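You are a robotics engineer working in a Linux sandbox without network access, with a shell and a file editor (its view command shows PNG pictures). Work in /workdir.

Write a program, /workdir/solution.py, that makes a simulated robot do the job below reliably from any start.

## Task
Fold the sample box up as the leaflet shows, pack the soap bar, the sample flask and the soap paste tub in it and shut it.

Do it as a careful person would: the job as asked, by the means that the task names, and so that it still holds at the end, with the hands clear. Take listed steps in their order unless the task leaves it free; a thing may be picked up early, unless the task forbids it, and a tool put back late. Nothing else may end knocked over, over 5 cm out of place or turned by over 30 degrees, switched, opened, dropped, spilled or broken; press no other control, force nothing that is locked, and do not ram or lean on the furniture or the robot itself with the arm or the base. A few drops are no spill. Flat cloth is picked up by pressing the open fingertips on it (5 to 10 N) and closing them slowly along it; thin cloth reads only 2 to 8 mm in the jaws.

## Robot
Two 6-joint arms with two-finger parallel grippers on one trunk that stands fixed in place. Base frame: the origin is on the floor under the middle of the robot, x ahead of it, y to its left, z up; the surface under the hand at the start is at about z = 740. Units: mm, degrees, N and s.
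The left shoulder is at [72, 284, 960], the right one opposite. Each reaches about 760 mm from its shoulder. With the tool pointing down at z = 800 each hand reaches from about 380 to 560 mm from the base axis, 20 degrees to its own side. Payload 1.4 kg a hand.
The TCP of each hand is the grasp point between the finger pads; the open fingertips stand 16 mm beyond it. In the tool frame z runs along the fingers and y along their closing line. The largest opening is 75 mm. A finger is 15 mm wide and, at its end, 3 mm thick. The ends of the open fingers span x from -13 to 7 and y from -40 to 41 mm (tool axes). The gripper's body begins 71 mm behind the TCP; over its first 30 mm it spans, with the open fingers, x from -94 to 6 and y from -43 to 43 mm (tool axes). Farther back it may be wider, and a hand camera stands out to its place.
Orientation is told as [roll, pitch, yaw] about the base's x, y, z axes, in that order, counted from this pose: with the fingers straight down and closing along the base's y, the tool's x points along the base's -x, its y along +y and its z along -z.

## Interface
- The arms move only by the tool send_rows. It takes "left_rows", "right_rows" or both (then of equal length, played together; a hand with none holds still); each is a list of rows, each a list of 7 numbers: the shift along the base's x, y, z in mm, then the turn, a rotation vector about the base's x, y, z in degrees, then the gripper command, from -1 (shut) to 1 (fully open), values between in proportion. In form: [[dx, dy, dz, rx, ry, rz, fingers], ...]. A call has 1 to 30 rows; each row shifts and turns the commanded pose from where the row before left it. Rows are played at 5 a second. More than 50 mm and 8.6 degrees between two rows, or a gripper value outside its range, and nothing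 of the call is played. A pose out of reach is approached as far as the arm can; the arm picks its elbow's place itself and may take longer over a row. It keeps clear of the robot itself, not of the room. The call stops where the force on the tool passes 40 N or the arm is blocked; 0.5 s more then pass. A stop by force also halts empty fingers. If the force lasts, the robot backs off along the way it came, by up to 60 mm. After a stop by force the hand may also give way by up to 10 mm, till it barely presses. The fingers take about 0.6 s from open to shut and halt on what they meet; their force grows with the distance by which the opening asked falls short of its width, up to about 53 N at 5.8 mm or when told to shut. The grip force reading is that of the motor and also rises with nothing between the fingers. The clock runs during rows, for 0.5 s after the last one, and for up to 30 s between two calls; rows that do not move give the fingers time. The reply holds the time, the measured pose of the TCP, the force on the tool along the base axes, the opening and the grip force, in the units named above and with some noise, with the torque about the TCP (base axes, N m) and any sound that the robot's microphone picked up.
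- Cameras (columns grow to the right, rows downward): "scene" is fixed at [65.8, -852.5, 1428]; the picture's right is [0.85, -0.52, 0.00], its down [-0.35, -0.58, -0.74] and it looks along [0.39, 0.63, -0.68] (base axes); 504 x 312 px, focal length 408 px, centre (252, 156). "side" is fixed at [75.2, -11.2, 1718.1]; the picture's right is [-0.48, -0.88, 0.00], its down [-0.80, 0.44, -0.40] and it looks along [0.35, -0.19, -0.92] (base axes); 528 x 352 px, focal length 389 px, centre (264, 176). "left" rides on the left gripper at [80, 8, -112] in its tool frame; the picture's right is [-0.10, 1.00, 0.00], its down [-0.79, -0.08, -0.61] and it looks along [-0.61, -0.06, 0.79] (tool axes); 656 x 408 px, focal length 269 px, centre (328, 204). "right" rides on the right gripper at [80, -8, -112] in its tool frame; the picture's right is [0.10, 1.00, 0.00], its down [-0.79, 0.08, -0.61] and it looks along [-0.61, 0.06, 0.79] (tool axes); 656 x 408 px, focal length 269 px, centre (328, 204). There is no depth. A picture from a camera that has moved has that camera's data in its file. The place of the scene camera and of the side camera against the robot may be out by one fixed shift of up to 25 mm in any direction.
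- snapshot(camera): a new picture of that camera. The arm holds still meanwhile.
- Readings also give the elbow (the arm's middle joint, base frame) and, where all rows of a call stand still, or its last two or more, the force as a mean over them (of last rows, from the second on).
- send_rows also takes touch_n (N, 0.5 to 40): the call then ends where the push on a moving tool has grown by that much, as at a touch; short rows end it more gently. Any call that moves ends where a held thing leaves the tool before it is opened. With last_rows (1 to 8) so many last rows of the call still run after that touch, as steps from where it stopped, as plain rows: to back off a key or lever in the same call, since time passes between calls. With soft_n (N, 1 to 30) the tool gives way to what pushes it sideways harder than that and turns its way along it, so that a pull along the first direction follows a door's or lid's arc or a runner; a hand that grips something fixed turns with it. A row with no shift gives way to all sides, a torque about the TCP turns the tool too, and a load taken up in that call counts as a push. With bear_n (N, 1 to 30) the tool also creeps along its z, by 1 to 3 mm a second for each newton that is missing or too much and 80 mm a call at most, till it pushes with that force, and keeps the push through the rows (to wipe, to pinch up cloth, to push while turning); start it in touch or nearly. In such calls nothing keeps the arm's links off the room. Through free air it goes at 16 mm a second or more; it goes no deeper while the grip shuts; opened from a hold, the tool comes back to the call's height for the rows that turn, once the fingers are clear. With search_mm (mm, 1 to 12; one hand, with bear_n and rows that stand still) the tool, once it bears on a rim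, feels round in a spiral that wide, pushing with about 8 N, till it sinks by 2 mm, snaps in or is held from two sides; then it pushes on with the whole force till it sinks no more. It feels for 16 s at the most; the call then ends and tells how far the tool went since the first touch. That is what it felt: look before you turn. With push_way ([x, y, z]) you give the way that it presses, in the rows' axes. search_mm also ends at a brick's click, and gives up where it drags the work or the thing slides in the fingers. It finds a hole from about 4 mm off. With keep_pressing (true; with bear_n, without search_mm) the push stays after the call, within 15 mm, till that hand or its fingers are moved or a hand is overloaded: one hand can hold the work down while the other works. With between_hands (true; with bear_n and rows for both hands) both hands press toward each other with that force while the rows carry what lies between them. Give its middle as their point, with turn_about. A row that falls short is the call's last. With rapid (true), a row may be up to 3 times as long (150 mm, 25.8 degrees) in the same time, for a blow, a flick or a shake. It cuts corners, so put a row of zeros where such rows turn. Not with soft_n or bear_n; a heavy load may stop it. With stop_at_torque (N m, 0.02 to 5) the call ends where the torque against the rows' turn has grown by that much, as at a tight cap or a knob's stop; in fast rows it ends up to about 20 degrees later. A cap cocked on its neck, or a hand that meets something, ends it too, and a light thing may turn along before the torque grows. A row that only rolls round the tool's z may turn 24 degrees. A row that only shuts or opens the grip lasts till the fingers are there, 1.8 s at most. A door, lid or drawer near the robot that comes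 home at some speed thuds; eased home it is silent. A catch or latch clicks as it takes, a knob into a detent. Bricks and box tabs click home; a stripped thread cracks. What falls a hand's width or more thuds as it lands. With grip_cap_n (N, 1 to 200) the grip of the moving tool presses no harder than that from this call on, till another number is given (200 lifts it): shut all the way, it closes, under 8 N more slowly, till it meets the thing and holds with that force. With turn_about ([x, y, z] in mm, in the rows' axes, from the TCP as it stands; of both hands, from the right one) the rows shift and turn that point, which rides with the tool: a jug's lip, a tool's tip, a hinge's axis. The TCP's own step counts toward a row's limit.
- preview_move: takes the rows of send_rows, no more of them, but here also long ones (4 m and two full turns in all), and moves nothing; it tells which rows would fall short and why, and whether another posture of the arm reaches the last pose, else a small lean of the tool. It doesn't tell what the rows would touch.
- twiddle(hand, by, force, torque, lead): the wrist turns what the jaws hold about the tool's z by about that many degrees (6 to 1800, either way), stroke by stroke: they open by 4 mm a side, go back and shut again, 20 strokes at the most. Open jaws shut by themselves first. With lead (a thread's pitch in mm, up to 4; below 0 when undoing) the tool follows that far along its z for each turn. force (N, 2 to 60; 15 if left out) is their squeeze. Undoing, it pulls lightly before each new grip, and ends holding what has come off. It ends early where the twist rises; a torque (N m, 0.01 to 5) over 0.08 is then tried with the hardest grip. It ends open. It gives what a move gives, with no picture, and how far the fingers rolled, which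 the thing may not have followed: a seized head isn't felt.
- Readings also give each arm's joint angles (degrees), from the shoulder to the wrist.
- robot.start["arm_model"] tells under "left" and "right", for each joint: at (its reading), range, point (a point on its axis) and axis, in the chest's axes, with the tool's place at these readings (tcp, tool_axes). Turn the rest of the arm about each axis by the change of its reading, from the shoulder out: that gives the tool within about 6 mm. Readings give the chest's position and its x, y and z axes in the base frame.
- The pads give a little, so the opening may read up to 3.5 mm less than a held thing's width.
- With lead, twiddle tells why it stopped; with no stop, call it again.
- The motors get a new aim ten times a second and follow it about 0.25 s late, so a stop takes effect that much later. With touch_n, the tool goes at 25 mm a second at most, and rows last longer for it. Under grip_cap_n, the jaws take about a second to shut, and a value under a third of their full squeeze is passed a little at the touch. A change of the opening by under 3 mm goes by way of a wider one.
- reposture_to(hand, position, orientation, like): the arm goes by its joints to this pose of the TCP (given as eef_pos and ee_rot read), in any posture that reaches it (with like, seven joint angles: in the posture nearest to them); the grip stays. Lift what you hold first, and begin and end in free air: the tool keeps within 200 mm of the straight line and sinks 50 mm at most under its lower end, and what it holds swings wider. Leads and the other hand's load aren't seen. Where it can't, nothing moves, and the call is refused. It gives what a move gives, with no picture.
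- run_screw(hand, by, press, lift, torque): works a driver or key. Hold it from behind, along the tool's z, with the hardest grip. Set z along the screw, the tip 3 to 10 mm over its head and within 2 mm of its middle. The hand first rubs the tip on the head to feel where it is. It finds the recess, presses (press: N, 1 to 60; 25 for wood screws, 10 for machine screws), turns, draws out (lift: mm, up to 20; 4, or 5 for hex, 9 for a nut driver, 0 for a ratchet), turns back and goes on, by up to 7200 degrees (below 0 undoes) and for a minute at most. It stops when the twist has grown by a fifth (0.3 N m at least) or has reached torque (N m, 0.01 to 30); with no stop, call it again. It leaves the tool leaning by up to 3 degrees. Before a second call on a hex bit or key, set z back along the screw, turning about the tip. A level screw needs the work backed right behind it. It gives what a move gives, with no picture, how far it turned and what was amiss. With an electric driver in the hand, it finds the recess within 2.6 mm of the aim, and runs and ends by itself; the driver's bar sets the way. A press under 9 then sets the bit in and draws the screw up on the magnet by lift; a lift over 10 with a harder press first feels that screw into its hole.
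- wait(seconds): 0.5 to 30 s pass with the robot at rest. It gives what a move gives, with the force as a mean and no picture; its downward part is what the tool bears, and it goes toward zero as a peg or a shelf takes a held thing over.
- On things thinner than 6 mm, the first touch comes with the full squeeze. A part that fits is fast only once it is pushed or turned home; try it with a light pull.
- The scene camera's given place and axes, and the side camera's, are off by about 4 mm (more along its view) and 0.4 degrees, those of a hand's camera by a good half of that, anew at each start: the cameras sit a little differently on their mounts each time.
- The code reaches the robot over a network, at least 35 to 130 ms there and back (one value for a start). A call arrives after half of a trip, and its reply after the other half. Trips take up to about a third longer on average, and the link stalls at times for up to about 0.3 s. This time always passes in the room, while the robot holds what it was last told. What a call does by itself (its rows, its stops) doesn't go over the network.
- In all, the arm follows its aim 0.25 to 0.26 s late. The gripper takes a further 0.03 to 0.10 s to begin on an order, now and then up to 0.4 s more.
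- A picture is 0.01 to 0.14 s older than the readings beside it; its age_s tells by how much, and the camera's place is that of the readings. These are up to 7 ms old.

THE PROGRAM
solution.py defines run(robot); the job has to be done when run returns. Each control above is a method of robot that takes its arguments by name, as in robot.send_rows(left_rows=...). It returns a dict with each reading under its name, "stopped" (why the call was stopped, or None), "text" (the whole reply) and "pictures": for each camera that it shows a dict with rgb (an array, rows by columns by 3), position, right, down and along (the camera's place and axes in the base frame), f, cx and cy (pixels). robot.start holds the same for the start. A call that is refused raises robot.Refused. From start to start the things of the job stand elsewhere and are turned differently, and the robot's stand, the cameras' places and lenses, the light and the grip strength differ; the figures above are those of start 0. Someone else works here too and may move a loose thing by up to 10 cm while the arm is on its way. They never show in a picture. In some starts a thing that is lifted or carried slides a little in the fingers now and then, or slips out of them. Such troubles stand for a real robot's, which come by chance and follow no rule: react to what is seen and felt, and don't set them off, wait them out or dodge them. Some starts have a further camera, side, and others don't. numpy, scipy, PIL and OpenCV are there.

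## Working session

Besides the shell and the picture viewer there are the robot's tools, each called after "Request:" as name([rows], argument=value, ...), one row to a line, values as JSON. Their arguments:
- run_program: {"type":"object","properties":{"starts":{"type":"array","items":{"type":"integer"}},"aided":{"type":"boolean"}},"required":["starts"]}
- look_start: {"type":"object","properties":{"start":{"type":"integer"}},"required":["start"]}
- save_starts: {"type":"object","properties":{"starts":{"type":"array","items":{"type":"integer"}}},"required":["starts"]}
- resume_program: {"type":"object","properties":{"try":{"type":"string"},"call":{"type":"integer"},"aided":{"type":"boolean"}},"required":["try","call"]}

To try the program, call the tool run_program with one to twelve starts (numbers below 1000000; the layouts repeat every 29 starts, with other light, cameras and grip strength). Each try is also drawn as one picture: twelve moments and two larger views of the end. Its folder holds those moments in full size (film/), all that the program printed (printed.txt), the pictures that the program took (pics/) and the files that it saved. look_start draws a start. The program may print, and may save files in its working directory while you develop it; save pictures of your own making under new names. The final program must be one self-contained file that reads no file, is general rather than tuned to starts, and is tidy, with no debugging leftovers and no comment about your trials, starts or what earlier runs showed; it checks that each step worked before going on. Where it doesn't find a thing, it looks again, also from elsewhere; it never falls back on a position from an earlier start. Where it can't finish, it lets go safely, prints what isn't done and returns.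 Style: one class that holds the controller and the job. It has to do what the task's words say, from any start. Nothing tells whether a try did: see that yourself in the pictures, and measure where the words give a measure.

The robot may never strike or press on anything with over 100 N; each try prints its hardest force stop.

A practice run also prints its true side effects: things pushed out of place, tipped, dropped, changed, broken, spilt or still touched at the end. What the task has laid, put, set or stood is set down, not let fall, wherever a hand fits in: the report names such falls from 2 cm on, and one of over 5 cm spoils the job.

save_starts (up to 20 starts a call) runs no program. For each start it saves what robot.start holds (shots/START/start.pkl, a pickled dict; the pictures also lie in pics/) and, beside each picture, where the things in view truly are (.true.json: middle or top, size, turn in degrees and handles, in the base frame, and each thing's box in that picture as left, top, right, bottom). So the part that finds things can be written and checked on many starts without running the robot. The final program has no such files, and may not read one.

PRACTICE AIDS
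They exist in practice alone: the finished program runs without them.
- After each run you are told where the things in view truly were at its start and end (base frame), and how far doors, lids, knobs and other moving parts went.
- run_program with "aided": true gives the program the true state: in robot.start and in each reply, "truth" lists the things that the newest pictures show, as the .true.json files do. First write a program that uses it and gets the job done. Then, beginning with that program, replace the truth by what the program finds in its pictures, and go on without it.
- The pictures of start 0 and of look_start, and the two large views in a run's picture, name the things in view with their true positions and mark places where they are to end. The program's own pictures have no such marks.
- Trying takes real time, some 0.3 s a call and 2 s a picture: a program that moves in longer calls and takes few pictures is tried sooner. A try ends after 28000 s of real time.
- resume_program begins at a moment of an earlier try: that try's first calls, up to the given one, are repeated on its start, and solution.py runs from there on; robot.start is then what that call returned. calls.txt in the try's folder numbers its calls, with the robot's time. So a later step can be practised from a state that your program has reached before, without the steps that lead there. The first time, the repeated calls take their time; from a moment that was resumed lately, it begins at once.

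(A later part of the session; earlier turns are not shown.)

```bash
cd /workdir; cat src/40_fold.py src/45_front.py
```

```text
    # ---- folding

    def place_of(self, way, key):
        return self.box @ way.base @ key @ way.grip

    def go(self, way, *keys, push=FREE, **options):
        """Moves along keys of a stroke."""
        return self.move(way.hand, *(self.place_of(way, key) for key in keys), push=(self.box @ way.base)[:3, :3] @ push, **options)

    def follow(self, way, keys, **options):
        """Plays keys of a stroke, one a row."""
        rows = [(self.joints(way.hand, self.place_of(way, key)), width, np.r_[(self.box @ way.base)[:3, :3] @ push, FREE])
                for key, width, push in keys]
        return self.play({way.hand: rows}, **options)

    def reached(self, way):
        """The key of a stroke at which the hand truly is."""
        return inverse(self.box @ way.base) @ self.tip(way.hand) @ inverse(way.grip)

    def come_to(self, way, key, width):
        if not self.travel(way.hand, self.joints(way.hand, self.place_of(way, key)), width):
            raise InterruptedError("the arm was stopped on its way")

    def approach(self, way, key, width):
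        """Comes to a stroke's first key and takes a last look at the box from there."""
        self.come_to(way, key, width)
        self.check_box(way)

    def check_box(self, way):
        """Sets the box's place right by a hand's camera; it must still be near where it was."""
        state, found, against = refine_box([self.look(way.hand)], self.box_state(), np.r_[4, 4, 2, np.full(len(PANELS), 1.5)])
        box = on_table(*state[:3])
        if against > 0.4 * found + 40 or np.linalg.norm(gap(self.box @ way.base, box @ way.base)) > 15:
            raise InterruptedError("the box is not where it was")
        self.put_box(box)

    def press(self, way, key, force, at=FREE):
        """Sets the fingertips down gently at a key and presses there."""
        self.go(way, shift(0, 0, 6) @ key, speed=30)
        self.settle(way.hand, 3.5, 2)
        self.go(way, key, push=-3 * EZ, speed=5)
        self.go(way, key, push=-force * EZ, at=at)

    def hold_down(self, hold):
        self.approach(hold, shift(0, 0, 25), 0)
        self.press(hold, np.eye(4), HOLD)

    def let_up(self, hold):
        self.go(hold)
        self.go(hold, shift(0, 0, 25), speed=40)
        self.travel(hold.hand, REST)

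    def along(self, name):
        """Bases along the part of a crease where its panel has the full width, with their costs."""
        places = np.linspace(-1, 1, 5) * (24 if "wing" in name or name in FRONT else 50)
        return shift(0, 15 * ("wing" in name), 0) @ self.crease(name) @ shift(places, 0, 0), (places / 100) ** 2

    def lift_stroke(self, name, tilt, least=0):
        length = PANELS[name][4]
        keys = [(lift_pose(-3, length, 25), length + 18, FREE), (lift_pose(-3, length), length + 18, -PRESS * EZ),
                (lift_pose(45, length - 4), length + 4, -PRESS * EZ)]
        keys += [(turn(EX, part) @ pinch_pose(length, least), least, -4 * EZ) for part in (0, tilt)]
        return make_stroke(*self.along(name), jaw_grips(range(-30, 31, 10)), keys, FRONT[:3] if name in FRONT else (name,))

    def lift(self, name, way):
        """Grips a flat panel between its edge and its crease and tilts it up."""
        length, outward = PANELS[name][4], np.sign(way.grip[1, 1]) * EY
        way = SimpleNamespace(**vars(way) | {"base": way.base @ shift(0, (0, 2.5, -1.5)[self.variant % 3], 0)})
        self.approach(way, lift_pose(-3, length, 25), length + 18)
        self.press(way, lift_pose(-3.5, length, 1), 10, at=-16 * outward)
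        self.grip(way.hand, length + 4, grip_cap_n=200)
        self.go(way, lift_pose(-2.5, length, 1), push=-PRESS * EZ, at=-12 * outward)
        self.grip(way.hand, length - 16, grip_cap_n=19)
        width = self.reading[way.hand + "_width"]
        if width > length - 10:
            self.go(way, *(lift_pose(part, width, -1) for part in np.linspace(0, 45, 4)), push=-PRESS * EZ, at=-width / 2 * outward, speed=30)
            self.note(self.robot.wait(seconds=12))
            width = self.reading[way.hand + "_width"]
        self.grip(way.hand, width + 7, grip_cap_n=200)
        if width < length - 10:
            raise InterruptedError("the card slipped out of the fingers")
        self.go(way, *(lift_pose(part, width + 7, 1) for part in (30, 15, 0)), push=-6 * EZ, at=-width / 2 * outward, speed=30)
        self.angles[name] = 23

    def straddle(self, name, way):
        """Lowers the jaws over a panel that stands ajar."""
        width = ajar_width(self.angles[name])
        key = pinch_pose(PANELS[name][4], width)
        self.approach(way, shift(0, 0, 35) @ key, width + 22)
        self.go(way, key, speed=30)

    def pinch_up(self, name, way, angle):
        """Shuts the jaws on a panel that stands ajar, which sets it upright, and bends it on to an angle."""
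        length = PANELS[name][4]
        widths = np.linspace(min(length - 8, ajar_width(self.angles[name]) + 6), 0, 15)
        keys = [(pinch_pose(length, width), 0, -5 * EZ) for width in widths]
        self.grip(way.hand, 0, grip_cap_n=18)
        self.follow(way, keys, grip_cap_n=35)
        self.check_card(way.hand)
        tilted = turn(EX, np.linspace(0, angle - 90, 5)) @ keys[-1][0]
        self.go(way, *tilted, push=-6 * EZ, speed=30)
        self.note(self.robot.wait(seconds=15))
        self.angles[name] = rest_angle(angle)
        self.go(way, *tilted[::-1], push=-4 * EZ, speed=40)
        self.grip(way.hand, 30, grip_cap_n=200)
        self.go(way, shift(0, 0, 35) @ tilted[0])

    def check_card(self, hand):
        if not 1 < self.reading[hand + "_width"] < 9:
            raise InterruptedError("the card is not between the fingers")

    def flatten(self, name, way, angle):
        """Presses a standing panel over to an angle with the back of the leaning fingers."""
        def key(part):
            edge = carry(turn(EX, part), (0, PANELS[name][4], -CARD / 2))
            tip = edge - carry(turn(EX, max(part, 142)), 11 * EY)
            return shift(*tip) @ turn(EX, 42) @ shift(0, 3, 0), 0, -np.interp(part, (80, 95), (3, 8)) * EZ

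        self.approach(way, shift(0, 6, 25) @ key(80)[0], 0)
        self.go(way, key(80)[0], speed=25)
        self.follow(way, [key(part) for part in range(80, 126, 2)])
        for part in range(126, 176, 2):
            self.follow(way, [key(part)])
            tip = self.reached(way)[:3, 3]
            if np.degrees(np.arctan2(tip[2] + 1.5, tip[1])) > angle:
                break
        self.note(self.robot.wait(seconds=10))
        self.angles[name] = rest_angle(angle)
        self.go(way, *(key(back)[0] for back in (part, 140, 120)), shift(0, 6, 25) @ key(100)[0], speed=40)

    @staticmethod
    def ear_pose(name, angle, height=0):
        """Jaws astride an ear at an angle, from the foot of its crease."""
        return turn(EZ, np.prod(np.sign(PANELS[name][1])) * angle) @ shift(37, 0, 31 + height)

    def ear_stroke(self, name, start, end):
        across, along = np.sign(PANELS[name][1])
        leans = np.array([3])
        bases = shift(91.5 * across, 78.2 * along, CARD / 2) @ turn(EY, across * leans) @ turn(EZ, 90 * along)
        keys = [(self.ear_pose(name, start, 40), 36, FREE)] + [(self.ear_pose(name, a), 30, FREE) for a in np.linspace(start, end, 5)]
        return make_stroke(bases, (leans / 18) ** 2, jaw_grips(), keys, (name, PANELS[name][0]))

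    def bear_round(self, name, way, angles):
        """Takes a pinched ear through angles, bearing down on the whole side so that the box does not turn along."""
        middle = carry(self.box, np.r_[np.sign(PANELS[name][1]) * (88, 35), 0])
        poses = [self.place_of(way, self.ear_pose(name, angle)) for angle in angles]
        self.play({way.hand: [(self.joints(way.hand, pose), 0, np.r_[-8 * EZ, carry(inverse(pose), middle)]) for pose in poses]})

    def twist_ear(self, name, way, start, end):
        """Pinches an ear and turns it about its crease."""
        self.approach(way, self.ear_pose(name, start, 40), 36)
        self.go(way, self.ear_pose(name, start), speed=40)
        self.settle(way.hand, 2.5)
        self.grip(way.hand, 0, grip_cap_n=45)
        self.check_card(way.hand)
        back = max(start, 0.6 * end)
        self.bear_round(name, way, [start, *np.arange(start, start + 33, 4)])
        self.angles[name] = start + 30
        self.check_box(way)
        self.bear_round(name, way, np.linspace(start + 34, end, int(end - start - 25) // 4))
        self.note(self.robot.wait(seconds=10))
        self.angles[name] = rest_angle(end)
        self.bear_round(name, way, np.linspace(end, back, 12))
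        self.go(way)
        self.grip(way.hand, 30, grip_cap_n=200)
        self.go(way, self.ear_pose(name, back, 40))

    def pinch_grips(self, name, places, depth=20):
        """Jaws astride a raised panel."""
        grips, costs = jaw_grips()
        edge = self.crease(name) @ turn(EX, self.angles[name] - 90) @ shift(places, 0, PANELS[name][4] - depth)
        return (edge[:, None] @ grips).reshape(-1, 4, 4), np.tile(costs, len(places))

    def carry_way(self, box, route):
        """The best way to slide the box along a route by one of its sides."""
        keys, ways = [(shift(0, 0, 30), 30, FREE)] + [(inverse(box) @ pose, 30, FREE) for pose in (box, *route)], []
        for name in SIDES:
            grips, costs = self.pinch_grips(name, (-45, 0, 45))
            clear = clearance(hand_balls(box @ grips, 30), self.room + self.loose_blocks(box, (name,))) > 6
            if self.angles[name] > 40 and clear.any():
                moving = *PANELS, *filter(self.is_inside, self.items)
                ways.append(self.plan(make_stroke([np.eye(4)], [0], (grips[clear], costs[clear]), keys, moving), box))
        return min(filter(None, ways), key=lambda way: way.cost, default=None)

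    def slide_box(self, route):
        """Slides the box along a route, in several goes where one grip cannot take it all the way."""
        while route:
            legs = (route[:count] for count in range(len(route), 0, -1))
            way, leg = next(((way, leg) for leg in legs if (way := self.carry_way(self.box, leg))), (None, None))
            if not way:
                return
            keys, route = inverse(self.box) @ np.array(leg), route[len(leg):]
            self.approach(way, shift(0, 0, 30), 30)
            self.go(way, np.eye(4), speed=40)
            self.grip(way.hand, 0, grip_cap_n=30)
            self.check_card(way.hand)
            if not self.go(way, *shift(0, 0, 1.5) @ keys, speed=50):
                self.put_box(self.box @ self.reached(way))
                raise InterruptedError("the box did not come along")
            self.settle(way.hand, 3)
            self.grip(way.hand, 30, grip_cap_n=200)
            self.go(way, shift(0, 0, 35) @ keys[-1])
            self.put_box(self.box @ keys[-1])
            self.withdraw()
            self.observe()

    def put_box(self, pose):
        """Notes a new pose of the box, and so of the samples in it."""
        box = on_table(*pose[:2, 3], heading(pose))
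        self.items.update({name: box @ inverse(self.box) @ self.items[name] for name in self.items if self.is_inside(name)})
        self.box = box

    @staticmethod
    def raise_key(angle, short=0):
        """A key with a fingertip under the inner wall, pushing the front wall up to an angle."""
        edge = carry(turn(EX, angle) @ shift(0, 49.1, 0) @ turn(EX, np.interp(angle, (0, 10), (30, 40))), (0, 52.6, -4.5))
        tip = edge - carry(turn(EX, max(72, angle + 40)), 16 * EY) + short * EY
        tip[2] = max(tip[2], 3)
        push = carry(turn(EX, max(55, angle + 15)), np.interp(angle, (-1, 12, 40), (0, 4.5, 3.4)) * EZ)
        width = np.interp(angle, (25, 75), (0, 58))
        return shift(*tip) @ turn(EX, -np.interp(angle, (5, 40), (27, 35))) @ shift(0, width / 2, 0), width, push

    @staticmethod
    def roll_key(angle):
        """A key with the inner fingertip rolling the inner wall over while the other comes to back the front wall."""
        tilt, width, inward, down = (np.interp(angle, (40, 55, 75, 100, 130), values) for values in (
            (35, 35, 35, 30, 18), (58, 58, 56, 48, 36), (3.5, 3.5, 3, 3, 2), (1, 5, 7, 9, 11)))
        tip = carry(shift(0, 0, 49.1) @ turn(EX, angle), (0, 2.5, 36)) + 1.5 * EY
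        return shift(*tip) @ turn(EX, -tilt) @ shift(0, width / 2, 0), width, (0, -inward, -down)

    @staticmethod
    def hook_key(angle):
        """A key with the outer fingertip pushing the front wall up to an angle, and the inner one above the hooked inner wall."""
        tip = carry(turn(EX, angle), (0, np.interp(angle, (30, 80), (46, 32)), -2))
        return shift(*tip) @ turn(EX, -35) @ shift(0, 35, 0), 70, carry(turn(EX, max(60, angle)), 2.5 * EZ)

    def roll_stroke(self):
        """Jaws near one end of the front wall, with the gripper's body over the other end, where it comes down at last."""
        keys = [(shift(0, 0, 25) @ self.raise_key(-1, 18)[0], 0, FREE), self.raise_key(-1, 18), self.raise_key(15), self.raise_key(60),
                self.roll_key(50), self.roll_key(95), (shift(0, -3.4, 15), 26, -10 * EZ), (shift(0, -3.4, 8), 12, -15 * EZ)]
        place, pitch, flip = grid((-45, -65), range(-20, 11, 10), (0, 180))
        pitches = np.where(np.arange(len(keys)) < len(keys) - 1, pitch[:, None], 20)
        grips = (turn(EZ, flip) @ shift(place, 0, 1))[:, None] @ turn(EY, pitches) @ DOWN
        return make_stroke([self.crease("front wall")], [0], (grips, (pitch / 30) ** 2 + (place / 100) ** 2), keys, FRONT + SIDES)

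    def roll_front(self, way):
        """Pushes the front wall up, rolls the inner wall over the ears and pinches both together."""
        hook = self.angles["wall top"] + self.angles["inner wall"]
        if hook < 70:
            start = self.raise_key(-1, 18)[0]
            self.approach(way, shift(0, 0, 25) @ start, 0)
            self.go(way, start, speed=40)
            self.settle(way.hand, 2)
            self.go(way, self.raise_key(-1)[0], speed=25)
            self.follow(way, [self.raise_key(angle) for angle in range(0, 90, 2)])
        else:
            start = shift(0, 15, 0) @ self.hook_key(max(self.angles["front wall"], 8))[0]
            self.approach(way, shift(0, 0, 35) @ start, 70)
            self.go(way, start, speed=40)
            self.follow(way, [self.hook_key(angle) for angle in np.linspace(max(self.angles["front wall"], 8), 86, 20)])
        for chunk in np.array_split(np.arange(40 if hook < 70 else 85, 131, 3), 3):
            self.follow(way, [self.roll_key(angle) for angle in chunk])
        keys = [(shift(0, y, 20) @ turn(EX, tilt), 0, -10 * EZ) for y, tilt in np.linspace((-11, -15), (-3.4, 0), 5)]
        self.follow(way, keys, grip_cap_n=30)
        self.grip(way.hand, 0)
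        self.grip(way.hand, 0, grip_cap_n=200)
        if not 6.5 < self.reading[way.hand + "_width"] < 12:
            raise InterruptedError("the inner wall did not come down")
        self.angles.update(dict.fromkeys(FRONT[:3], 90))

    def lock_front(self, way):
        """Bears on the rolled wall with the gripper's body, and squeezes it till its tabs click into the floor."""
        key = shift(0, self.reached(way)[1, 3], 8) @ way.last_grip @ inverse(way.grip)
        self.grip(way.hand, 13)
        self.go(way, key, speed=25)
        for force in (14, 23, 25, 27, 27, 27):
            self.go(way, key, push=-force * EZ, at=RAIL)
            self.locked = self.clicks > 1
            self.grip(way.hand, 0)
            self.grip(way.hand, 13)
            if self.locked:
                self.angles.update(dict.fromkeys(FRONT + SIDES, 89.5))
                break
        self.go(way)
        self.grip(way.hand, 30)
        self.go(way, shift(0, -3, 70))
```

```bash
cd /workdir; cat src/47_pack.py src/48_lid.py src/60_job.py src/90_run.py
```

```text
    # ---- packing

    def sample_ways(self, name, grips, first, second):
        """Ways to hold a sample at one of the second places with a grip that also serves at one of the first."""
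        keys = [(shift(0, 0, height), SAMPLES[name][0][1] + 12, FREE) for height in (35, 0)]
        ways = []
        for hand in HANDS:
            firsts = self.ways_for(hand, make_stroke(*first, grips, keys, (name,)), self.box)[:24]
            if firsts:
                shared = np.array([way.grip for way in firsts]), np.array([way.cost for way in firsts])
                ways += self.ways_for(hand, make_stroke(*second, shared, keys, (name,)), self.box)
        return sorted(ways, key=lambda way: way.cost)

    def lying(self, name):
        """Where a sample's underside is, in the box."""
        return inverse(self.box) @ self.items[name] @ shift(0, 0, -SAMPLES[name][0][2] / 2)

    def is_inside(self, name):
        return name in self.items and np.all(np.abs(self.lying(name)[:2, 3]) < (88, 80))

    def is_packed(self, name):
        """Whether a sample lies in the box, clear of where the wings and the flap come down."""
        if not self.is_inside(name):
            return False
        (length, width, _), pose = SAMPLES[name][0], self.lying(name)
        reach = np.abs(pose[:2, :2]) @ (length / 2, width / 2) if length > width else width / 2
        return np.all(np.abs(pose[:2, 3] - (0, 7)) + reach < (79, 71)) and pose[2, 3] < 12

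    def free_places(self, name, route=()):
        """Places on the mat where a sample can be put down clear of all else, and of the box on a route."""
        x, y, yaw = grid(range(-385, 0, 45), range(-480, 441, 45), range(0, 360, 45))
        places = self.table @ shift(x, y, 0) @ turn(EZ, yaw)
        blocks = BODY + self.room + [block for box in (self.box, *route) for block in self.loose_blocks(box, (name,), -9)]
        blocks.append((self.box, (-90, -80, 0), (90, 80, 50)))
        places = places[(clearance((carry(places, [(-25, 0, 0), (25, 0, 0)]), 28), blocks) > 18) & (places[:, 0, 3] > 220)]
        return inverse(self.box) @ places, np.linalg.norm((places - self.items[name])[:, :3, 3], axis=1) / 400

    def slots(self, name):
        """A sample's places in the box; those that another sample takes up cost most."""
        (length, width, height), across, along = SAMPLES[name]
        x, yaw = grid(across, range(0, 360, 180 if length > width else 30))
        places = shift(x, along, CARD) @ turn(EZ, yaw)
        ends = carry(self.box @ places, [(end * (length - width) / 2, 0, height / 2) for end in (-1, 0, 1)])
        return places, np.clip(-clearance((ends, width / 2), self.room + self.loose_blocks(self.box, (*PANELS, name))), 0, None)

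    def plan_transfer(self, name, route):
        """The way to put a sample out of a route's way, or else into the box, if need be by way of a better place on the mat."""
        size, here, slots = SAMPLES[name][0], ([self.lying(name)], [0]), self.slots(name)
        if route:
            return next(iter(self.sample_ways(name, sample_grips(size, True), here, self.free_places(name, route))), None)
        ways = self.sample_ways(name, sample_grips(size, False), here, slots)
        if not ways or ways[0].cost > 3.5:
            stops = self.sample_ways(name, sample_grips(size, False), slots, self.free_places(name))
            stops = list({way.base.tobytes(): way for way in stops[::-1] if not ways or way.cost < ways[0].cost - 1}.values())
            if stops:
                stops = [way.base for way in stops], [way.cost for way in stops]
                ways = self.sample_ways(name, sample_grips(size, True), here, stops) or ways
        return ways[0] if ways else None

    def transfer(self, name, put):
        """Takes a sample to where a way puts it."""
        hand, (length, width, height) = put.hand, SAMPLES[name][0]
        pick = SimpleNamespace(hand=hand, base=self.lying(name), grip=put.grip)

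        def held():
            return self.reading[hand + "_width"] > 15

        self.come_to(pick, shift(0, 0, 35), width + 20)
        before = pick.base
        if not self.track_sample(name, self.look(hand)) or np.linalg.norm(gap(before, self.lying(name))) > 15:
            raise InterruptedError("it is not where it was")
        pick.base = self.lying(name)
        self.go(pick, shift(0, 0, 25))
        self.settle(hand, 2)
        self.go(pick, np.eye(4), speed=30)
        self.settle(hand, 3, 1)
        self.grip(hand, 0, grip_cap_n=40)
        del self.items[name]
        self.arms[hand].load = carry(inverse(put.grip), [(end * (length - width) / 2, 0, height) for end in (-1, 1)])
        if held() and self.go(pick, shift(0, 0, 20)):
            self.travel(hand, self.joints(hand, self.place_of(put, shift(0, 0, 65 if put.base[2, 3] > 1 else 20))))
        if held():
            self.settle(hand, 2)
            self.go(put, shift(0, 0, 10), speed=40)
        if held():
            self.settle(hand, 2)
            self.go(put, np.eye(4), push=-4 * EZ, speed=12)
        self.arms[hand].load = np.zeros((0, 3))
        self.items[name] = self.tip(hand) @ inverse(put.grip) @ shift(0, 0, height / 2)
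        self.go(put)
        self.grip(hand, self.reading[hand + "_width"] + 11, grip_cap_n=200)
        self.move(hand, shift(0, 0, 55) @ self.aim(hand))

    def open_key(self, angle):
        return self.crease("back wall") @ turn(EX, angle - self.angles["back wall"]) @ inverse(self.crease("back wall"))

    def open_stroke(self, angle):
        keys = [(shift(0, 0, 30), 30, FREE)] + [(self.open_key(part), 30, FREE) for part in np.linspace(0, angle, 3)]
        keys.append((self.open_key(angle / 2) @ shift(0, 0, 40), 30, FREE))
        grips = [np.concatenate(part) for part in zip(*(self.pinch_grips(name, (-15, 15)) for name in WINGS))]
        return make_stroke([np.eye(4)], [0], grips, keys, LID)

    def raise_lid(self, way, angle):
        self.approach(way, shift(0, 0, 30), 30)
        self.go(way, np.eye(4), speed=40)
        self.grip(way.hand, 0, grip_cap_n=30)
        self.check_card(way.hand)
        self.go(way, *(self.open_key(part) for part in np.linspace(0, angle, 7)), push=1.5 * EZ)
        self.note(self.robot.wait(seconds=10))
        self.go(way, *(self.open_key(part) for part in np.linspace(angle, angle / 2, 4)))
        self.grip(way.hand, 30, grip_cap_n=200)
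        self.go(way, self.open_key(angle / 2) @ shift(0, 0, 40))
        self.angles["back wall"] = 22

    @staticmethod
    def lid_key(angle):
        """A key with the shut fingers behind the lid, which stands at an angle to the table."""
        wall = min(angle, 90)
        lid = turn(EX, wall) @ shift(0, 49, 0) @ turn(EX, angle - wall)
        tip = carry(lid, (0, 153, -3.5)) - carry(turn(EX, max(70, angle)), np.interp(angle, (90, 140, 157), (40, 60, 75)) * EY)
        push = carry(turn(EX, np.interp(angle, (20, 60, 100, 160), (70, 70, 100, 170))), np.interp(angle, (60, 135), (1.5, 2.2)) * EZ)
        return shift(*tip[:2], max(tip[2], 4)) @ turn(EX, -35), 0, push

    @staticmethod
    def tuck_key(lid, flap, force=0):
        """A key with one fingertip on the flap and the other on the lid."""
        edge = shift(0, 0, 49) @ turn(EX, lid) @ shift(0, 152.9, 0)
        front = carry(edge @ turn(EX, flap), (0, 27, -CARD / 2))
        along, below = carry(inverse(edge), front)[1:] + (0, CARD / 2)
        tilt = lid - 180 + np.degrees(np.arcsin(below / FORK))
        return shift(*front) @ turn(EX, tilt) @ shift(0, FORK / 2, 0), FORK, (0, force, -1.5)

    def lid_angle(self):
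        """The angle at which the fingers come to meet the lid."""
        _, y, z = self.edge("lid")
        return min(np.degrees(np.arctan2(z, y - 81.5)) - 2, 75)

    def shut_stroke(self):
        lean, yaw = grid(range(-30, 31, 15), range(0, 181, 30))
        grips = turn(EY, lean) @ turn(EZ, yaw) @ DOWN, (lean / 30) ** 2
        keys = [(shift(0, 30, 10) @ self.lid_key(self.lid_angle())[0], 0, FREE)]
        keys += [self.lid_key(max(angle, self.lid_angle())) for angle in (0, 55, 90, 130, 157)]
        keys += [(shift(0, 30, 80) @ turn(EX, -25), 0, FREE), (shift(0, 8, 2) @ turn(EX, -25), 0, -HOLD * EZ)]
        return make_stroke([self.crease("back wall")], [0], grips, keys, LID + ("left back ear", "right back ear"))

    def tuck_stroke(self):
        keys = [(shift(0, 0, 45) @ ON_SOAP, 0, FREE), (ON_SOAP, 0, -14 * EZ), (shift(0, -10, 25) @ self.tuck_key(157, 60)[0], FORK, FREE),
                self.tuck_key(157, 60), self.tuck_key(168, 104, 6), (shift(0, -146 + FORK / 2, 52), FORK, -8 * EZ),
                (shift(0, -146 + FORK / 2, 85), FORK, FREE)]
        return make_stroke([self.crease("back wall")], [0], jaw_grips(), keys, LID + FRONT + tuple(SAMPLES), 2)

    def shut_lid(self, way, flap):
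        fork = way.hold
        self.approach(fork, shift(0, 0, 45) @ ON_SOAP, 0)
        self.press(fork, ON_SOAP, 14)
        keys = [self.lid_key(angle) for angle in np.arange(self.lid_angle(), 127, 2)]
        self.come_to(way, shift(0, 30, 10) @ keys[0][0], 0)
        self.go(way, keys[0][0])
        self.follow(way, keys)
        self.go(fork)
        self.go(fork, shift(0, -30, 45) @ ON_SOAP)
        self.angles.update({"back wall": 90, "lid": 36})
        self.travel(fork.hand, REST)
        self.follow(way, [self.lid_key(angle) for angle in np.arange(127, 158)])
        self.settle(way.hand, 2.5)
        first = self.tuck_key(157, self.angles["lid flap"])[0]
        self.angles["lid"] = 67
        self.come_to(fork, shift(0, -10, 25) @ first, FORK)
        self.go(fork, shift(0, 0, 12) @ first)
        self.settle(fork.hand, 2)
        self.go(fork, first, push=-1.5 * EZ, speed=20)
        stand = shift(0, 2.5, -CARD / 2) @ turn(EX, -25)
        stand = shift(0, -tip_corner(stand @ way.grip, -EY)[1] + 2.5, -tip_corner(stand @ way.grip, -EZ)[2] - CARD / 2) @ stand
        self.go(way, shift(0, 15, 15) @ self.lid_key(157)[0], shift(0, 15, 80) @ stand, shift(0, 6, 20) @ stand)
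        self.press(way, stand, HOLD)
        back = np.clip(tip_corner(self.reached(way) @ way.grip, -EY)[1] - CARD / 2, 0, 6)
        fork.base = fork.base @ shift(0, back, 0)
        force = 4
        self.follow(fork, [self.tuck_key(*part) for part in np.linspace((157, self.angles["lid flap"], 0), (160, flap, force), 15)])
        for _ in range(5):
            miss = self.tuck_key(160, flap)[0][1, 3] - self.reached(fork)[1, 3]
            if miss < 1.5:
                break
            force += min(0.2 * miss + 0.2, 1.2)
            self.follow(fork, [self.tuck_key(160, flap, force)])
        self.follow(fork, [self.tuck_key(lid, flap, force) for lid in np.arange(160, 168.6, 0.5)])
        self.go(fork, shift(0, -158 + FORK / 2, 57), push=-2 * EZ, speed=15)
        for force in range(2, 14):
            self.go(fork, shift(0, -152 + FORK / 2, 52), push=-force * EZ, speed=15)
            if carry(self.reached(fork), FORK / 2 * EY)[2] < 49.5:
                break
        self.note(self.robot.wait(seconds=20))
        self.angles.update({"back wall": 88, "lid": 92, "lid flap": 88})
        self.go(fork)
        self.go(fork, shift(0, -152 + FORK / 2, 85), speed=30)
        self.go(way)
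        self.go(way, shift(0, 25, 70) @ stand)

    # ---- the job

    def better_place(self, stroke, hold, limit, least):
        """A route to where a stroke costs under a limit, or else the least, with that cost."""
        best = None
        for count, route in enumerate(self.box_routes()):
            way = self.plan(stroke, route[-1], hold, least)
            if way and self.carry_way(route[-1], []):
                least, best = way.cost, route
            if best and least < limit + count / 200:
                break
        return best, least

    def prepare(self, stroke, hold=None, limit=2.5):
        """The way to do a stroke, after the box has been slid to where that goes well."""
        way = self.plan(stroke, self.box, hold)
        for _ in range(3):
            if way and way.cost < limit + 0.7 or not self.can_slide():
                break
            route, least = self.better_place(stroke, hold, limit, way.cost - 0.7 if way else 99)
            if not route:
                break
            self.clear_way(route)
            self.slide_box(route)
            way, limit = self.plan(stroke, self.box, hold), max(limit, least)
        if not way:
            raise InterruptedError("no arm can get at it")
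        return way

    def clear_way(self, route):
        """Puts aside the samples that the box would meet on a route."""
        points = carry(np.array(route), self.card_points()).reshape(-1, 3)
        for name in list(self.items):
            if not self.is_inside(name) and block_distance(points, sample_block(name, self.items[name])).min() < 4:
                self.pack(name, route)
                self.withdraw()

    def can_slide(self):
        return max(self.angles[name] for name in SIDES) > 40

    def fold_panel(self, name):
        angle = 102 if name == "lid flap" else 140
        while angle > 90 and not self.can_slide() and not self.plan(self.lift_stroke(name, angle - 90), self.box):
            angle -= 10
        way = self.prepare(self.lift_stroke(name, angle - 90))
        if self.angles[name] < 15:
            self.lift(name, way)
        else:
            self.straddle(name, way)
        self.pinch_up(name, way, angle)

    def fold_wing(self, name):
        self.overbent[name] = self.overbent.get(name, 148) + 5
        self.flatten(name, self.prepare(self.lift_stroke(name, 50)), self.overbent[name])

    def fold_ear(self, name):
        start = max(self.angles[name], 0)
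        for end in (150, 125, 105, 85, 65):
            way = self.plan(self.ear_stroke(name, start, end), self.box)
            if way and way.cost < 3.5 and (end == 150 or rest_angle(end) > start + 20):
                return self.twist_ear(name, way, start, end)
        end = 150 if start > 20 else 85
        self.twist_ear(name, self.prepare(self.ear_stroke(name, start, end)), start, end)

    def crease_front(self, name):
        way = self.prepare(self.lift_stroke(name, 0, 40), limit=1.8)
        self.lift(name, way)
        self.go(way, lift_pose(0, 56, 40), width=60)

    def fold_front(self):
        way = self.prepare(self.roll_stroke(), floor_hold(), 4.5)
        self.hold_down(way.hold)
        self.roll_front(way)
        self.lock_front(way)

    def fold_back(self):
        stroke = self.open_stroke(65)
        way = self.prepare(stroke, floor_hold(), 3.5)
        self.hold_down(way.hold)
        self.raise_lid(way, 65)

    def pack(self, name, route=()):
        self.find_sample(name)
        if self.is_packed(name):
            return
        for margin in (10, 2, -8):
            self.room = furniture(self.table, margin)
            way = self.plan_transfer(name, route)
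            if way:
                return self.transfer(name, way)
        raise InterruptedError("no arm can get at it")

    def shut_box(self):
        self.shut_lid(self.prepare(self.shut_stroke(), self.tuck_stroke(), 4), 104)

    def open_steps(self):
        """The steps that are not yet done, in their order, each as its words, its action and the panels that it moves."""
        angles = self.angles
        lid_flat, lid_shut = self.edge("lid")[2] < 32, angles["back wall"] + angles["lid"] > 172
        steps = [(angles[name] < 76, f"fold the {name} up", partial(self.fold_panel, name), [name]) for name in SIDES]
        steps += [(angles[name] < 80 and lid_flat, f"fold the {name} in", partial(self.fold_ear, name), [name]) for name in EARS]
        steps += [(not self.locked and self.edge("inner wall")[2] < 12 > angles["front wall"], "crease the inner wall",
                   partial(self.crease_front, "inner wall"), FRONT[:3]), (not self.locked, "roll the front wall over", self.fold_front, FRONT)]
        for name in WINGS:
            steps += [(lid_flat and angles[name] < 72, f"fold the {name} up", partial(self.fold_panel, name), [name]),
                      (lid_flat and (angles[name] < 87 or name not in self.overbent), f"fold the {name} in", partial(self.fold_wing, name), [name])]
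        steps += [(lid_flat and angles["lid flap"] < 42, "fold the lid flap in", partial(self.fold_panel, "lid flap"), ["lid flap"]),
                  (lid_flat, "fold the back wall up", self.fold_back, LID[:2])]
        steps += [(not lid_shut and not self.is_packed(name), f"pack the {name}", partial(self.pack, name), FRONT[:1]) for name in SAMPLES]
        steps.append((not lid_shut, "shut the lid", self.shut_box, LID[:3]))
        steps = [step for needed, *step in steps if needed]
        if angles["left side"] < 15 > angles["right side"]:
            ways = [self.plan(self.lift_stroke(name, 50), self.box) or self.plan(self.lift_stroke(name, 0), self.box) for name in SIDES]
            if ways[1] and (not ways[0] or ways[1].cost < ways[0].cost):
                steps[:2] = steps[1::-1]
        return steps

    def withdraw(self):
        """Lets go and takes both hands away."""
        for hand, arm in self.arms.items():
            if arm.push.any():
                self.move(hand)
            if self.reading[hand + "_width"] > arm.width + 1.5:
                self.grip(hand, self.reading[hand + "_width"] + 14, grip_cap_n=200)
        for hand in sorted(HANDS, key=lambda hand: -self.aim(hand)[2, 3]):
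            height = self.aim(hand)[2, 3] - TABLE
            if height < 30:
                self.move(hand, self.aim(hand) @ shift(0, 0, height - 40))
            self.travel(hand, REST)
        self.room = furniture(self.table, 10)

    def work(self):
        self.survey()
        self.observe()
        tries = Counter()
        while steps := self.open_steps():
            words, action, focus = steps[0]
            if tries[words] > 6:
                print("Not done:", "; ".join(step[0] for step in steps))
                return
            self.variant = tries[words]
            tries[words] += 1
            self.attempt(words, action, focus)
        print("The box is folded, packed and shut.")

    def attempt(self, words, action, focus):
        try:
            action()
        except (InterruptedError, self.robot.Refused) as trouble:
            print(f"Could not {words}: {trouble}")
        self.withdraw()
        self.observe(focus)



def run(robot):
    BoxPacker(robot).work()
```

```bash
cd /workdir; cat src/03_vision.py src/04_box.py src/04s_samples.py
```

```text
def greenness(image):
    shade = np.log(image + 4)
    return shade[..., 1] - (shade[..., 0] + shade[..., 2]) / 2


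def is_mat(image):
    red, green, blue = np.moveaxis(image, -1, 0)
    return (greenness(image) > 0.115) & (green > 1.04 * red) & (green > blue) & (green > 35)


def is_card(image):
    return (np.abs(greenness(image)) < 0.08) & (image.min(-1) > 95) & (image.max(-1) < 1.5 * image.min(-1))


def plan_view(views, test):
    """Map of the table's plane, in cells round the robot, of how often the views pass a colour test there."""
    cells = np.moveaxis(np.mgrid[-MAP:MAP + 1, -MAP:MAP + 1], 0, -1) * CELL
    points = np.dstack([cells, np.full(cells.shape[:2], TABLE)])
    return np.sum([sample(test(cv2.GaussianBlur(view["image"], (0, 0), 1)).astype(np.float32),
                          project(view, view["pose"], points), 0) for view in views], 0)


def stencil(corners, yaw):
    """Signed distance (mm, above zero inside) from a turned polygon, in the cells of a plan view."""
    reach = int(np.linalg.norm(corners, axis=1).max() / CELL) + 8
    mask = np.zeros((2 * reach + 1,) * 2, np.uint8)
    spots = (corners @ turn(EZ, yaw)[:2, :2].T / CELL + reach)[:, ::-1]
    cv2.fillPoly(mask, [np.int32(spots * 16)], 1, shift=4)
    return (cv2.distanceTransform(mask, cv2.DIST_L2, 3) - cv2.distanceTransform(1 - mask, cv2.DIST_L2, 3)) * CELL


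def best_place(score, yaws):
    """The place (x, y, yaw) where a score map, made for each yaw, is highest."""
    peaks = [(cv2.minMaxLoc(score(yaw)), yaw) for yaw in yaws]
    (_, _, _, (column, line)), yaw = max(peaks, key=lambda peak: peak[0][1])
    return np.array([(line - MAP) * CELL, (column - MAP) * CELL, yaw], float)


def correlate(plan, kernel):
    return cv2.filter2D(plan.astype(np.float32), -1, kernel.astype(np.float32), borderType=cv2.BORDER_CONSTANT)


def find_table(views):
    """Place of the mat, given as that of the leaflet which stands on it."""
    mat = np.minimum(plan_view(views, is_mat), 1)

    def score(yaw):
        depth = stencil(MAT, yaw)
        return correlate(mat, (depth > 0) * (1 + np.clip(1.2 - depth / 30, 0, 1)))

    return best_place(score, best_place(score, range(-120, 121, 4))[2] + np.arange(-3, 3.1))


def find_blank(views, table):
    """Rough place of the flat blank."""
    mat, card = plan_view(views, is_mat), plan_view(views, is_card)
    x, y = grid(*[np.arange(-MAP, MAP + 1) * CELL] * 2)
    free = block_distance(np.c_[x, y, x * 0 + TABLE], (table, (-460, -400, -1), (-180, 400, 1))).reshape(mat.shape) < 0

    def score(yaw):
        depth = stencil(BLANK, yaw)
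        rim = np.clip(1.2 - np.abs(depth) / 30, 0, 1)
        return free * (correlate(mat, np.where(depth > 0, -1, rim)) + correlate(card, np.where(depth > 0, 0.1 + rim, -rim) / 2))

    return best_place(score, best_place(score, range(-180, 180, 6))[2] + np.arange(-4, 4.1))


def card_rims():
    """Points round every panel of the flat blank, with their normals, their panels and whether the card is cut there."""
    points = [outline_points(STEP)]
    for pose, low, high in FACES:
        ring = edge_points(carry(pose, [low, -low, high, high * (-1, 1, 1), low])[:, :2], STEP)
        points.append(ring[[cv2.pointPolygonTest(BLANK, tuple(point[:2]), True) > 2 for point, _ in ring]])
    points, outward = np.concatenate(points).swapaxes(0, 1)
    points = points - CARD / 2 * EZ
    panel = np.argmin([block_distance(points - outward, face) for face in FACES], 0)
    cut = np.min([block_distance(points, (pose, low, -low)) for pose, low, _ in FACES[1:]], 0) > 0.5
    return np.rec.fromarrays([points, outward, panel, cut], [("point", float, 3), ("outward", float, 3), ("panel", int), ("cut", bool)])


STEP = 2.5
FACES = [(pose, np.array([-half, 0, 0]), np.array([half, width, 0])) for pose, half, width in
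         [(shift(0, -81.5, CARD / 2), 91.5, 163)] + [(flat_crease(name), *PANELS[name][3:]) for name in PANELS]]
RIMS = card_rims()


def panel_poses(states):
    """Poses of the floor and all panels for states of the box: its x, y and yaw, then the angles of its creases."""
    values = np.moveaxis(states, -1, 0)
    return np.stack([on_table(*values[:3]) @ pose for pose in folded(dict(zip(PANELS, values[3:]))).values()], -3)


def carry_each(poses, points, weight=1):
    """Each point, or with no weight each direction, taken along by its own pose."""
    return np.einsum("...ij,...j->...i", poses[..., :3, :3], points) + weight * poses[..., :3, 3]


def finger_mask(view, mount, width):
    """Where a hand's camera sees its own fingers."""
    mask = np.zeros(view["rgb"].shape[:2], np.uint8)
    for side in (1, -1):
        corners = (np.r_[FINGER, [(-60, 37.5, -70), (6, 37.5, -70)]] + (0, width / 2 - 37.5, -TIP)) * (1, side, 1)
        cv2.fillConvexPoly(mask, cv2.convexHull(np.int32(project(view, mount, corners))), 1)
    return mask


def find_edges(view, fingers):
    """Notes in a view where card borders on the mat or has a brown cut edge, as rows of pixel, normal and kind."""
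    image = cv2.GaussianBlur(view["image"], (0, 0), 1.2)
    green = image[..., 1] - image[..., 0]
    dark = cv2.morphologyEx(np.uint8((image.max(2) < 42) & (np.abs(green) < 4)), cv2.MORPH_OPEN, np.ones((9, 9)))
    view["mat"] = np.float32((green > 4 + 0.06 * image[..., 1]) & (green < 0.4 * image[..., 1]) & (image[..., 2] < 1.08 * image[..., 1]))
    view["covered"] = np.float32(fingers | dark)
    view["hidden"] = np.float32(cv2.dilate(fingers | dark | (np.ptp(image, axis=2) > 75), np.ones((9, 9))))
    contrast = cv2.morphologyEx(image[..., 0], cv2.MORPH_GRADIENT, np.ones((9, 9))) / (image[..., 0] + 30)
    view["plain"] = np.float32(contrast < 0.12) * (1 - view["hidden"]) * (image[..., 1] > 70)
    slope = np.dstack([cv2.Sobel(green, -1, 1, 0), cv2.Sobel(green, -1, 0, 1)]) / 8
    steep = np.linalg.norm(slope, axis=2)
    rows, columns = (part[:32000] for part in np.nonzero((steep > 0.8) & (view["hidden"] == 0) | (steep == steep.max())))
    pixels, normals = np.c_[columns, rows].astype(float), unit(cv2.GaussianBlur(slope, (0, 0), 1.2)[rows, columns])
    before, here, after = sample(steep, pixels + np.array([-1, 0, 1])[:, None, None] * normals)
    beyond, inner, outer = sample(green, pixels + np.array([-10, -2, 3])[:, None, None] * normals)
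    on_mat = sample(view["mat"], pixels + 3.5 * normals) > 0.5
    keep = (here >= before) & (here > after) & np.where(on_mat, inner < 0.5 * outer, (inner < -5) & (outer > 0.5 * inner) & (beyond > 0.6 * inner))
    peak = 0.5 * (before - after)[keep] / (before - 2 * here + after)[keep]
    view["edges"] = np.c_[pixels[keep] + peak[:, None] * normals[keep], 8 * normals[keep], 20 * on_mat[keep]]


def expected_edges(view, camera, states, rims):
    """The edges that a view should show of some rims, for each state of the box.

    Every rim has an outer line, seen against the mat or where it is cut, and if it is cut an inner line too.
    """
    poses = inverse(camera) @ panel_poses(states)
    own = poses[..., rims.panel, :, :]
    points, outward, face = carry_each(own, rims.point), carry_each(own, rims.outward, 0), own[..., :3, 2]
    across = unit(np.cross(np.cross(face, outward), points) * (points * face).sum(-1, keepdims=True))
    beside, covered, backed = points + 3 * across, False, False
    for i, (flat, _, (half, width, _)) in enumerate(FACES):
        local = inverse(poses[..., i, :, :] @ flat)
        eye, rays = local[..., None, :3, 3], carry(local * (1, 1, 1, 0), beside)
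        part = -eye[..., 2] / (rays[..., 2] + 1e-9)
        hit = (np.abs(eye + rays * part[..., None] - width / 2 * EY) < (half + 1, width / 2 + 1, 1)).all(-1) & (rims.panel != i)
        covered, backed = covered | hit & (part < 1), backed | hit
    brown = rims.cut & ((outward * unit(points)).sum(-1) < -0.3) & ~covered
    lift = CARD / 2 * np.sign((across * face).sum(-1, keepdims=True))
    normals = 8 * unit(across[..., :2])
    lines = [np.concatenate([project(view, np.eye(4), points + side * lift * face), side * normals, 0 * lift + kind], -1)
             for side, kind in ((1, 20), (1, 0), (-1, 0))]
    against = (sample(view["mat"], project(view, np.eye(4), points - 6 * outward), 0)
               + sample(view["plain"], lines[0][..., :2], 0) * (brown | ~backed))
    return SimpleNamespace(lines=np.concatenate(lines, -2), shown=np.concatenate([~backed, brown, brown], -1),
                           flat=np.concatenate([rims.point + side * lift * EZ for side in (1, 1, -1)], -2),
                           against=(against * view["f"] / np.maximum(points[..., 2], 50)).mean(-1) * STEP * len(RIMS) / 2)


def agreement(views, states, gate):
    """For each state of the box, the length of the edges that it explains, less that of its rims where the mat shows."""
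    scores, rims = np.zeros(len(states)), RIMS[::int(gate / 2)]
    for first in range(0, len(states), 40):
        for view in views:
            model = expected_edges(view, view["pose"], states[first:first + 40], rims)
            scores[first:first + 40] -= model.against
            for i, (lines, shown) in enumerate(zip(model.lines, model.shown), first):
                distances = cKDTree(lines[shown]).query(view["edges"][::2], distance_upper_bound=gate)[0]
                scores[i] += 2 * np.maximum(1 - (distances / gate) ** 2, 0).sum()
    return scores


def refine_box(views, start, spread):
    """The state near a start that fits the views best, each camera being a little off; with the pixels for it and against it."""
    prior = np.r_[start, np.zeros(6 * len(views))]
    weights = 1 / np.r_[spread, np.tile((1.5, 1.5, 2.5, 0.6, 0.6, 0.4), len(views))] ** 2
    x = prior.copy()
    for gate in (12, 12, 9, 7, 5, 4, 4):
        trials = x + 0.01 * np.eye(len(x) + 1, len(x), -1)
        poses, misses, found, against = panel_poses(trials[:, :len(start)]), [], 0, 0
        for view, errors in zip(views, np.split(trials[:, len(start):].T, len(views))):
            pivot = shift(*carry(view["pose"], 150 * EZ))
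            cameras = (pivot @ shift(*errors[:3]) @ turn(EX, errors[3]) @ turn(EY, errors[4]) @ turn(EZ, errors[5])
                       @ inverse(pivot) @ view["pose"])
            model = expected_edges(view, cameras[0], x[:len(start)], RIMS)
            shown = np.nonzero(model.shown)[0]
            distances, nearest = cKDTree(model.lines[shown]).query(view["edges"], distance_upper_bound=gate)
            edges, nearest = view["edges"][distances < gate], shown[nearest[distances < gate]]
            points = carry_each((inverse(cameras)[:, None] @ poses)[:, RIMS.panel[nearest % len(RIMS)]], model.flat[nearest])
            alike = (edges[:, 2:4] * model.lines[nearest, 2:4]).sum(1) > 54
            misses.append(((project(view, np.eye(4), points) - edges[:, :2]) * model.lines[nearest, 2:4] / 8).sum(-1)[:, alike])
            found, against = found + alike.sum(), against + model.against
        misses = np.concatenate(misses, 1)
        slopes, step = (misses[1:] - misses[0]) / 0.01, np.zeros(len(x))
        for _ in range(4):
            trust = slopes / 6 / (1 + (3.5 * (misses[0] + step @ slopes) / gate) ** 2)
            step = np.linalg.solve(trust @ slopes.T + np.diag(weights), weights * (prior - x) - trust @ misses[0])
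        x = x + step
    return x[:len(start)], found, against


def best_of(views, state, changes, gate, margin):
    """The state, or else that change of it which the views bear out clearly better."""
    states = state + np.r_[[0 * state], changes]
    lowest = np.min([carry(poses @ flat, width * EY)[:, 2] for poses, (flat, _, (_, width, _)) in zip(panel_poses(states).swapaxes(0, 1), FACES)], 0)
    states = states[lowest > min(lowest[0], TABLE) - 3]
    return states[np.argmax(agreement(views, states, gate) + margin * (np.arange(len(states)) == 0))]


def seek_angles(views, state, margins):
    """Tries the creases at all their angles, one by one, and in pairs where one carries the other."""
    axes = dict(zip(PANELS, np.eye(len(state))[3:]))
    for name, margin in margins.items():
        if name == "front wall":
            wall, hook = grid(range(0, 91, 10), range(0, 181, 12))
            angles = {name: wall, "wall top": hook ** 2 / 360, "inner wall": hook - hook ** 2 / 360}
        elif name == "back wall":
            wall, slope = grid(range(0, 91, 11), range(0, 181, 4))
            keep = np.abs(slope - wall - 40) < 55
            angles = {name: wall[keep], "lid": (slope - wall)[keep]}
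        elif name in ("wall top", "inner wall", "lid"):
            continue
        else:
            angles = {name: np.arange(0, 126, 5)}
        state = best_of(views, state, sum(np.outer(values - state @ axes[key], axes[key]) for key, values in angles.items()), 6, margin)
    return state


def fit_box(views, state, margins, reach):
    """The state of the box, sought within a reach (mm) of its last place and at all angles of some creases; and how sure it is."""
    offsets = np.linspace(-reach, reach, 3 + reach // 9)
    state = best_of(views, state, np.transpose(grid(offsets, offsets, np.linspace(-0.7 * reach, 0.7 * reach, 3 + reach // 5)))
                    @ np.eye(3, len(state)), 8, 12)
    for _ in range(3):
        before, *_ = refine_box(views, state, np.r_[10, 10, 4, np.full(len(PANELS), 0.5)])
        state = seek_angles(views, before, margins)
        steady = np.array_equal(state, before)
        state[3:] *= state[3:] > 4
        state, found, against = refine_box(views, state, np.r_[6, 6, 2, np.where(state[3:], 4, 1)])
        if steady:
            break
    return state, found / (found + 3 * against + 60)


def sample_corners(name):
    """Points that span a sample, from its middle."""
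    length, width, height = SAMPLES[name][0]
    radius = 6 if length > width else width / 2
    ring = (radius - 0.6) * COMPASS + np.sign(COMPASS) * (length / 2 - radius, width / 2 - radius, 0)
    points = np.r_[ring + (height / 2 - 2) * EZ, ring - (height / 2 - 2) * EZ]
    if name == "sample flask":
        return np.r_[np.minimum(points, 28), 9.5 * COMPASS[:, ::-1] + length / 2 * EX]
    return points


def sample_patches(name, view, table):
    """The pixels of the largest patches on the table that have a sample's colours."""
    hue, saturation, value = np.moveaxis(cv2.cvtColor(cv2.GaussianBlur(view["image"], (0, 0), 0.6), cv2.COLOR_RGB2HSV), -1, 0)
    mask = np.any([(np.abs((hue - middle + 180) % 360 - 180) < spread) & (saturation > least) & (saturation * value > 65 * least)
                   for middle, spread, least in HUES[name]], 0)
    _, labels, sizes, centres = cv2.connectedComponentsWithStats(cv2.dilate(np.uint8(mask), np.ones((5, 5))))
    spots = unproject(view, view["pose"], centres, TABLE + 12)
    likely = ((block_distance(spots, (table, (*MAT.min(0), -99), (*MAT.max(0), 99))) < 5) & (sizes[:, 4] > 90)
              & (unit(view["pose"][:3, 3] - spots)[:, 2] > 0.42))
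    return [np.argwhere(mask & (labels == i))[:, ::-1] for i in np.argsort(-sizes[:, 4]) if i and likely[i]][:3]


def fit_sample(name, view, patch):
    """The pose in which a sample's silhouette spans a patch of its colours, and the share of the silhouette that then fits."""
    reaches, corners = patch @ COMPASS[:, :2].T, sample_corners(name)
    clear = sample(view["covered"], patch[reaches.argmax(0)] + 3 * COMPASS[:, :2], 1) == 0
    middle = unproject(view, view["pose"], patch.mean(0), TABLE + 12)
    scale = 0.6 + 2 * view["f"] / np.linalg.norm(view["pose"][:3, 3] - middle)

    def pose(x, yaw, height):
        return on_table(*(middle[:2] + x[:2]), yaw + x[2]) @ shift(0, 0, SAMPLES[name][0][2] / 2 + height)

    def misfit(x, *start):
        lack = (project(view, view["pose"], carry(pose(x, *start), corners)) @ COMPASS[:, :2].T).max(0) - reaches.max(0) - 0.8
        return np.r_[np.where(clear, lack, np.minimum(lack, 0)) / scale, x / 30]

    fits = [(least_squares(misfit, np.zeros(3), args=start, loss="cauchy", max_nfev=15), start) for start in zip(*grid(range(0, 360, 60), (0, 24)))]
    fit, start = min(fits, key=lambda fit: fit[0].cost * (1 + fit[1][1] / 12))
    return pose(fit.x, *start), np.mean(clear & (np.abs(fit.fun[:-3]) < 1.2))
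```

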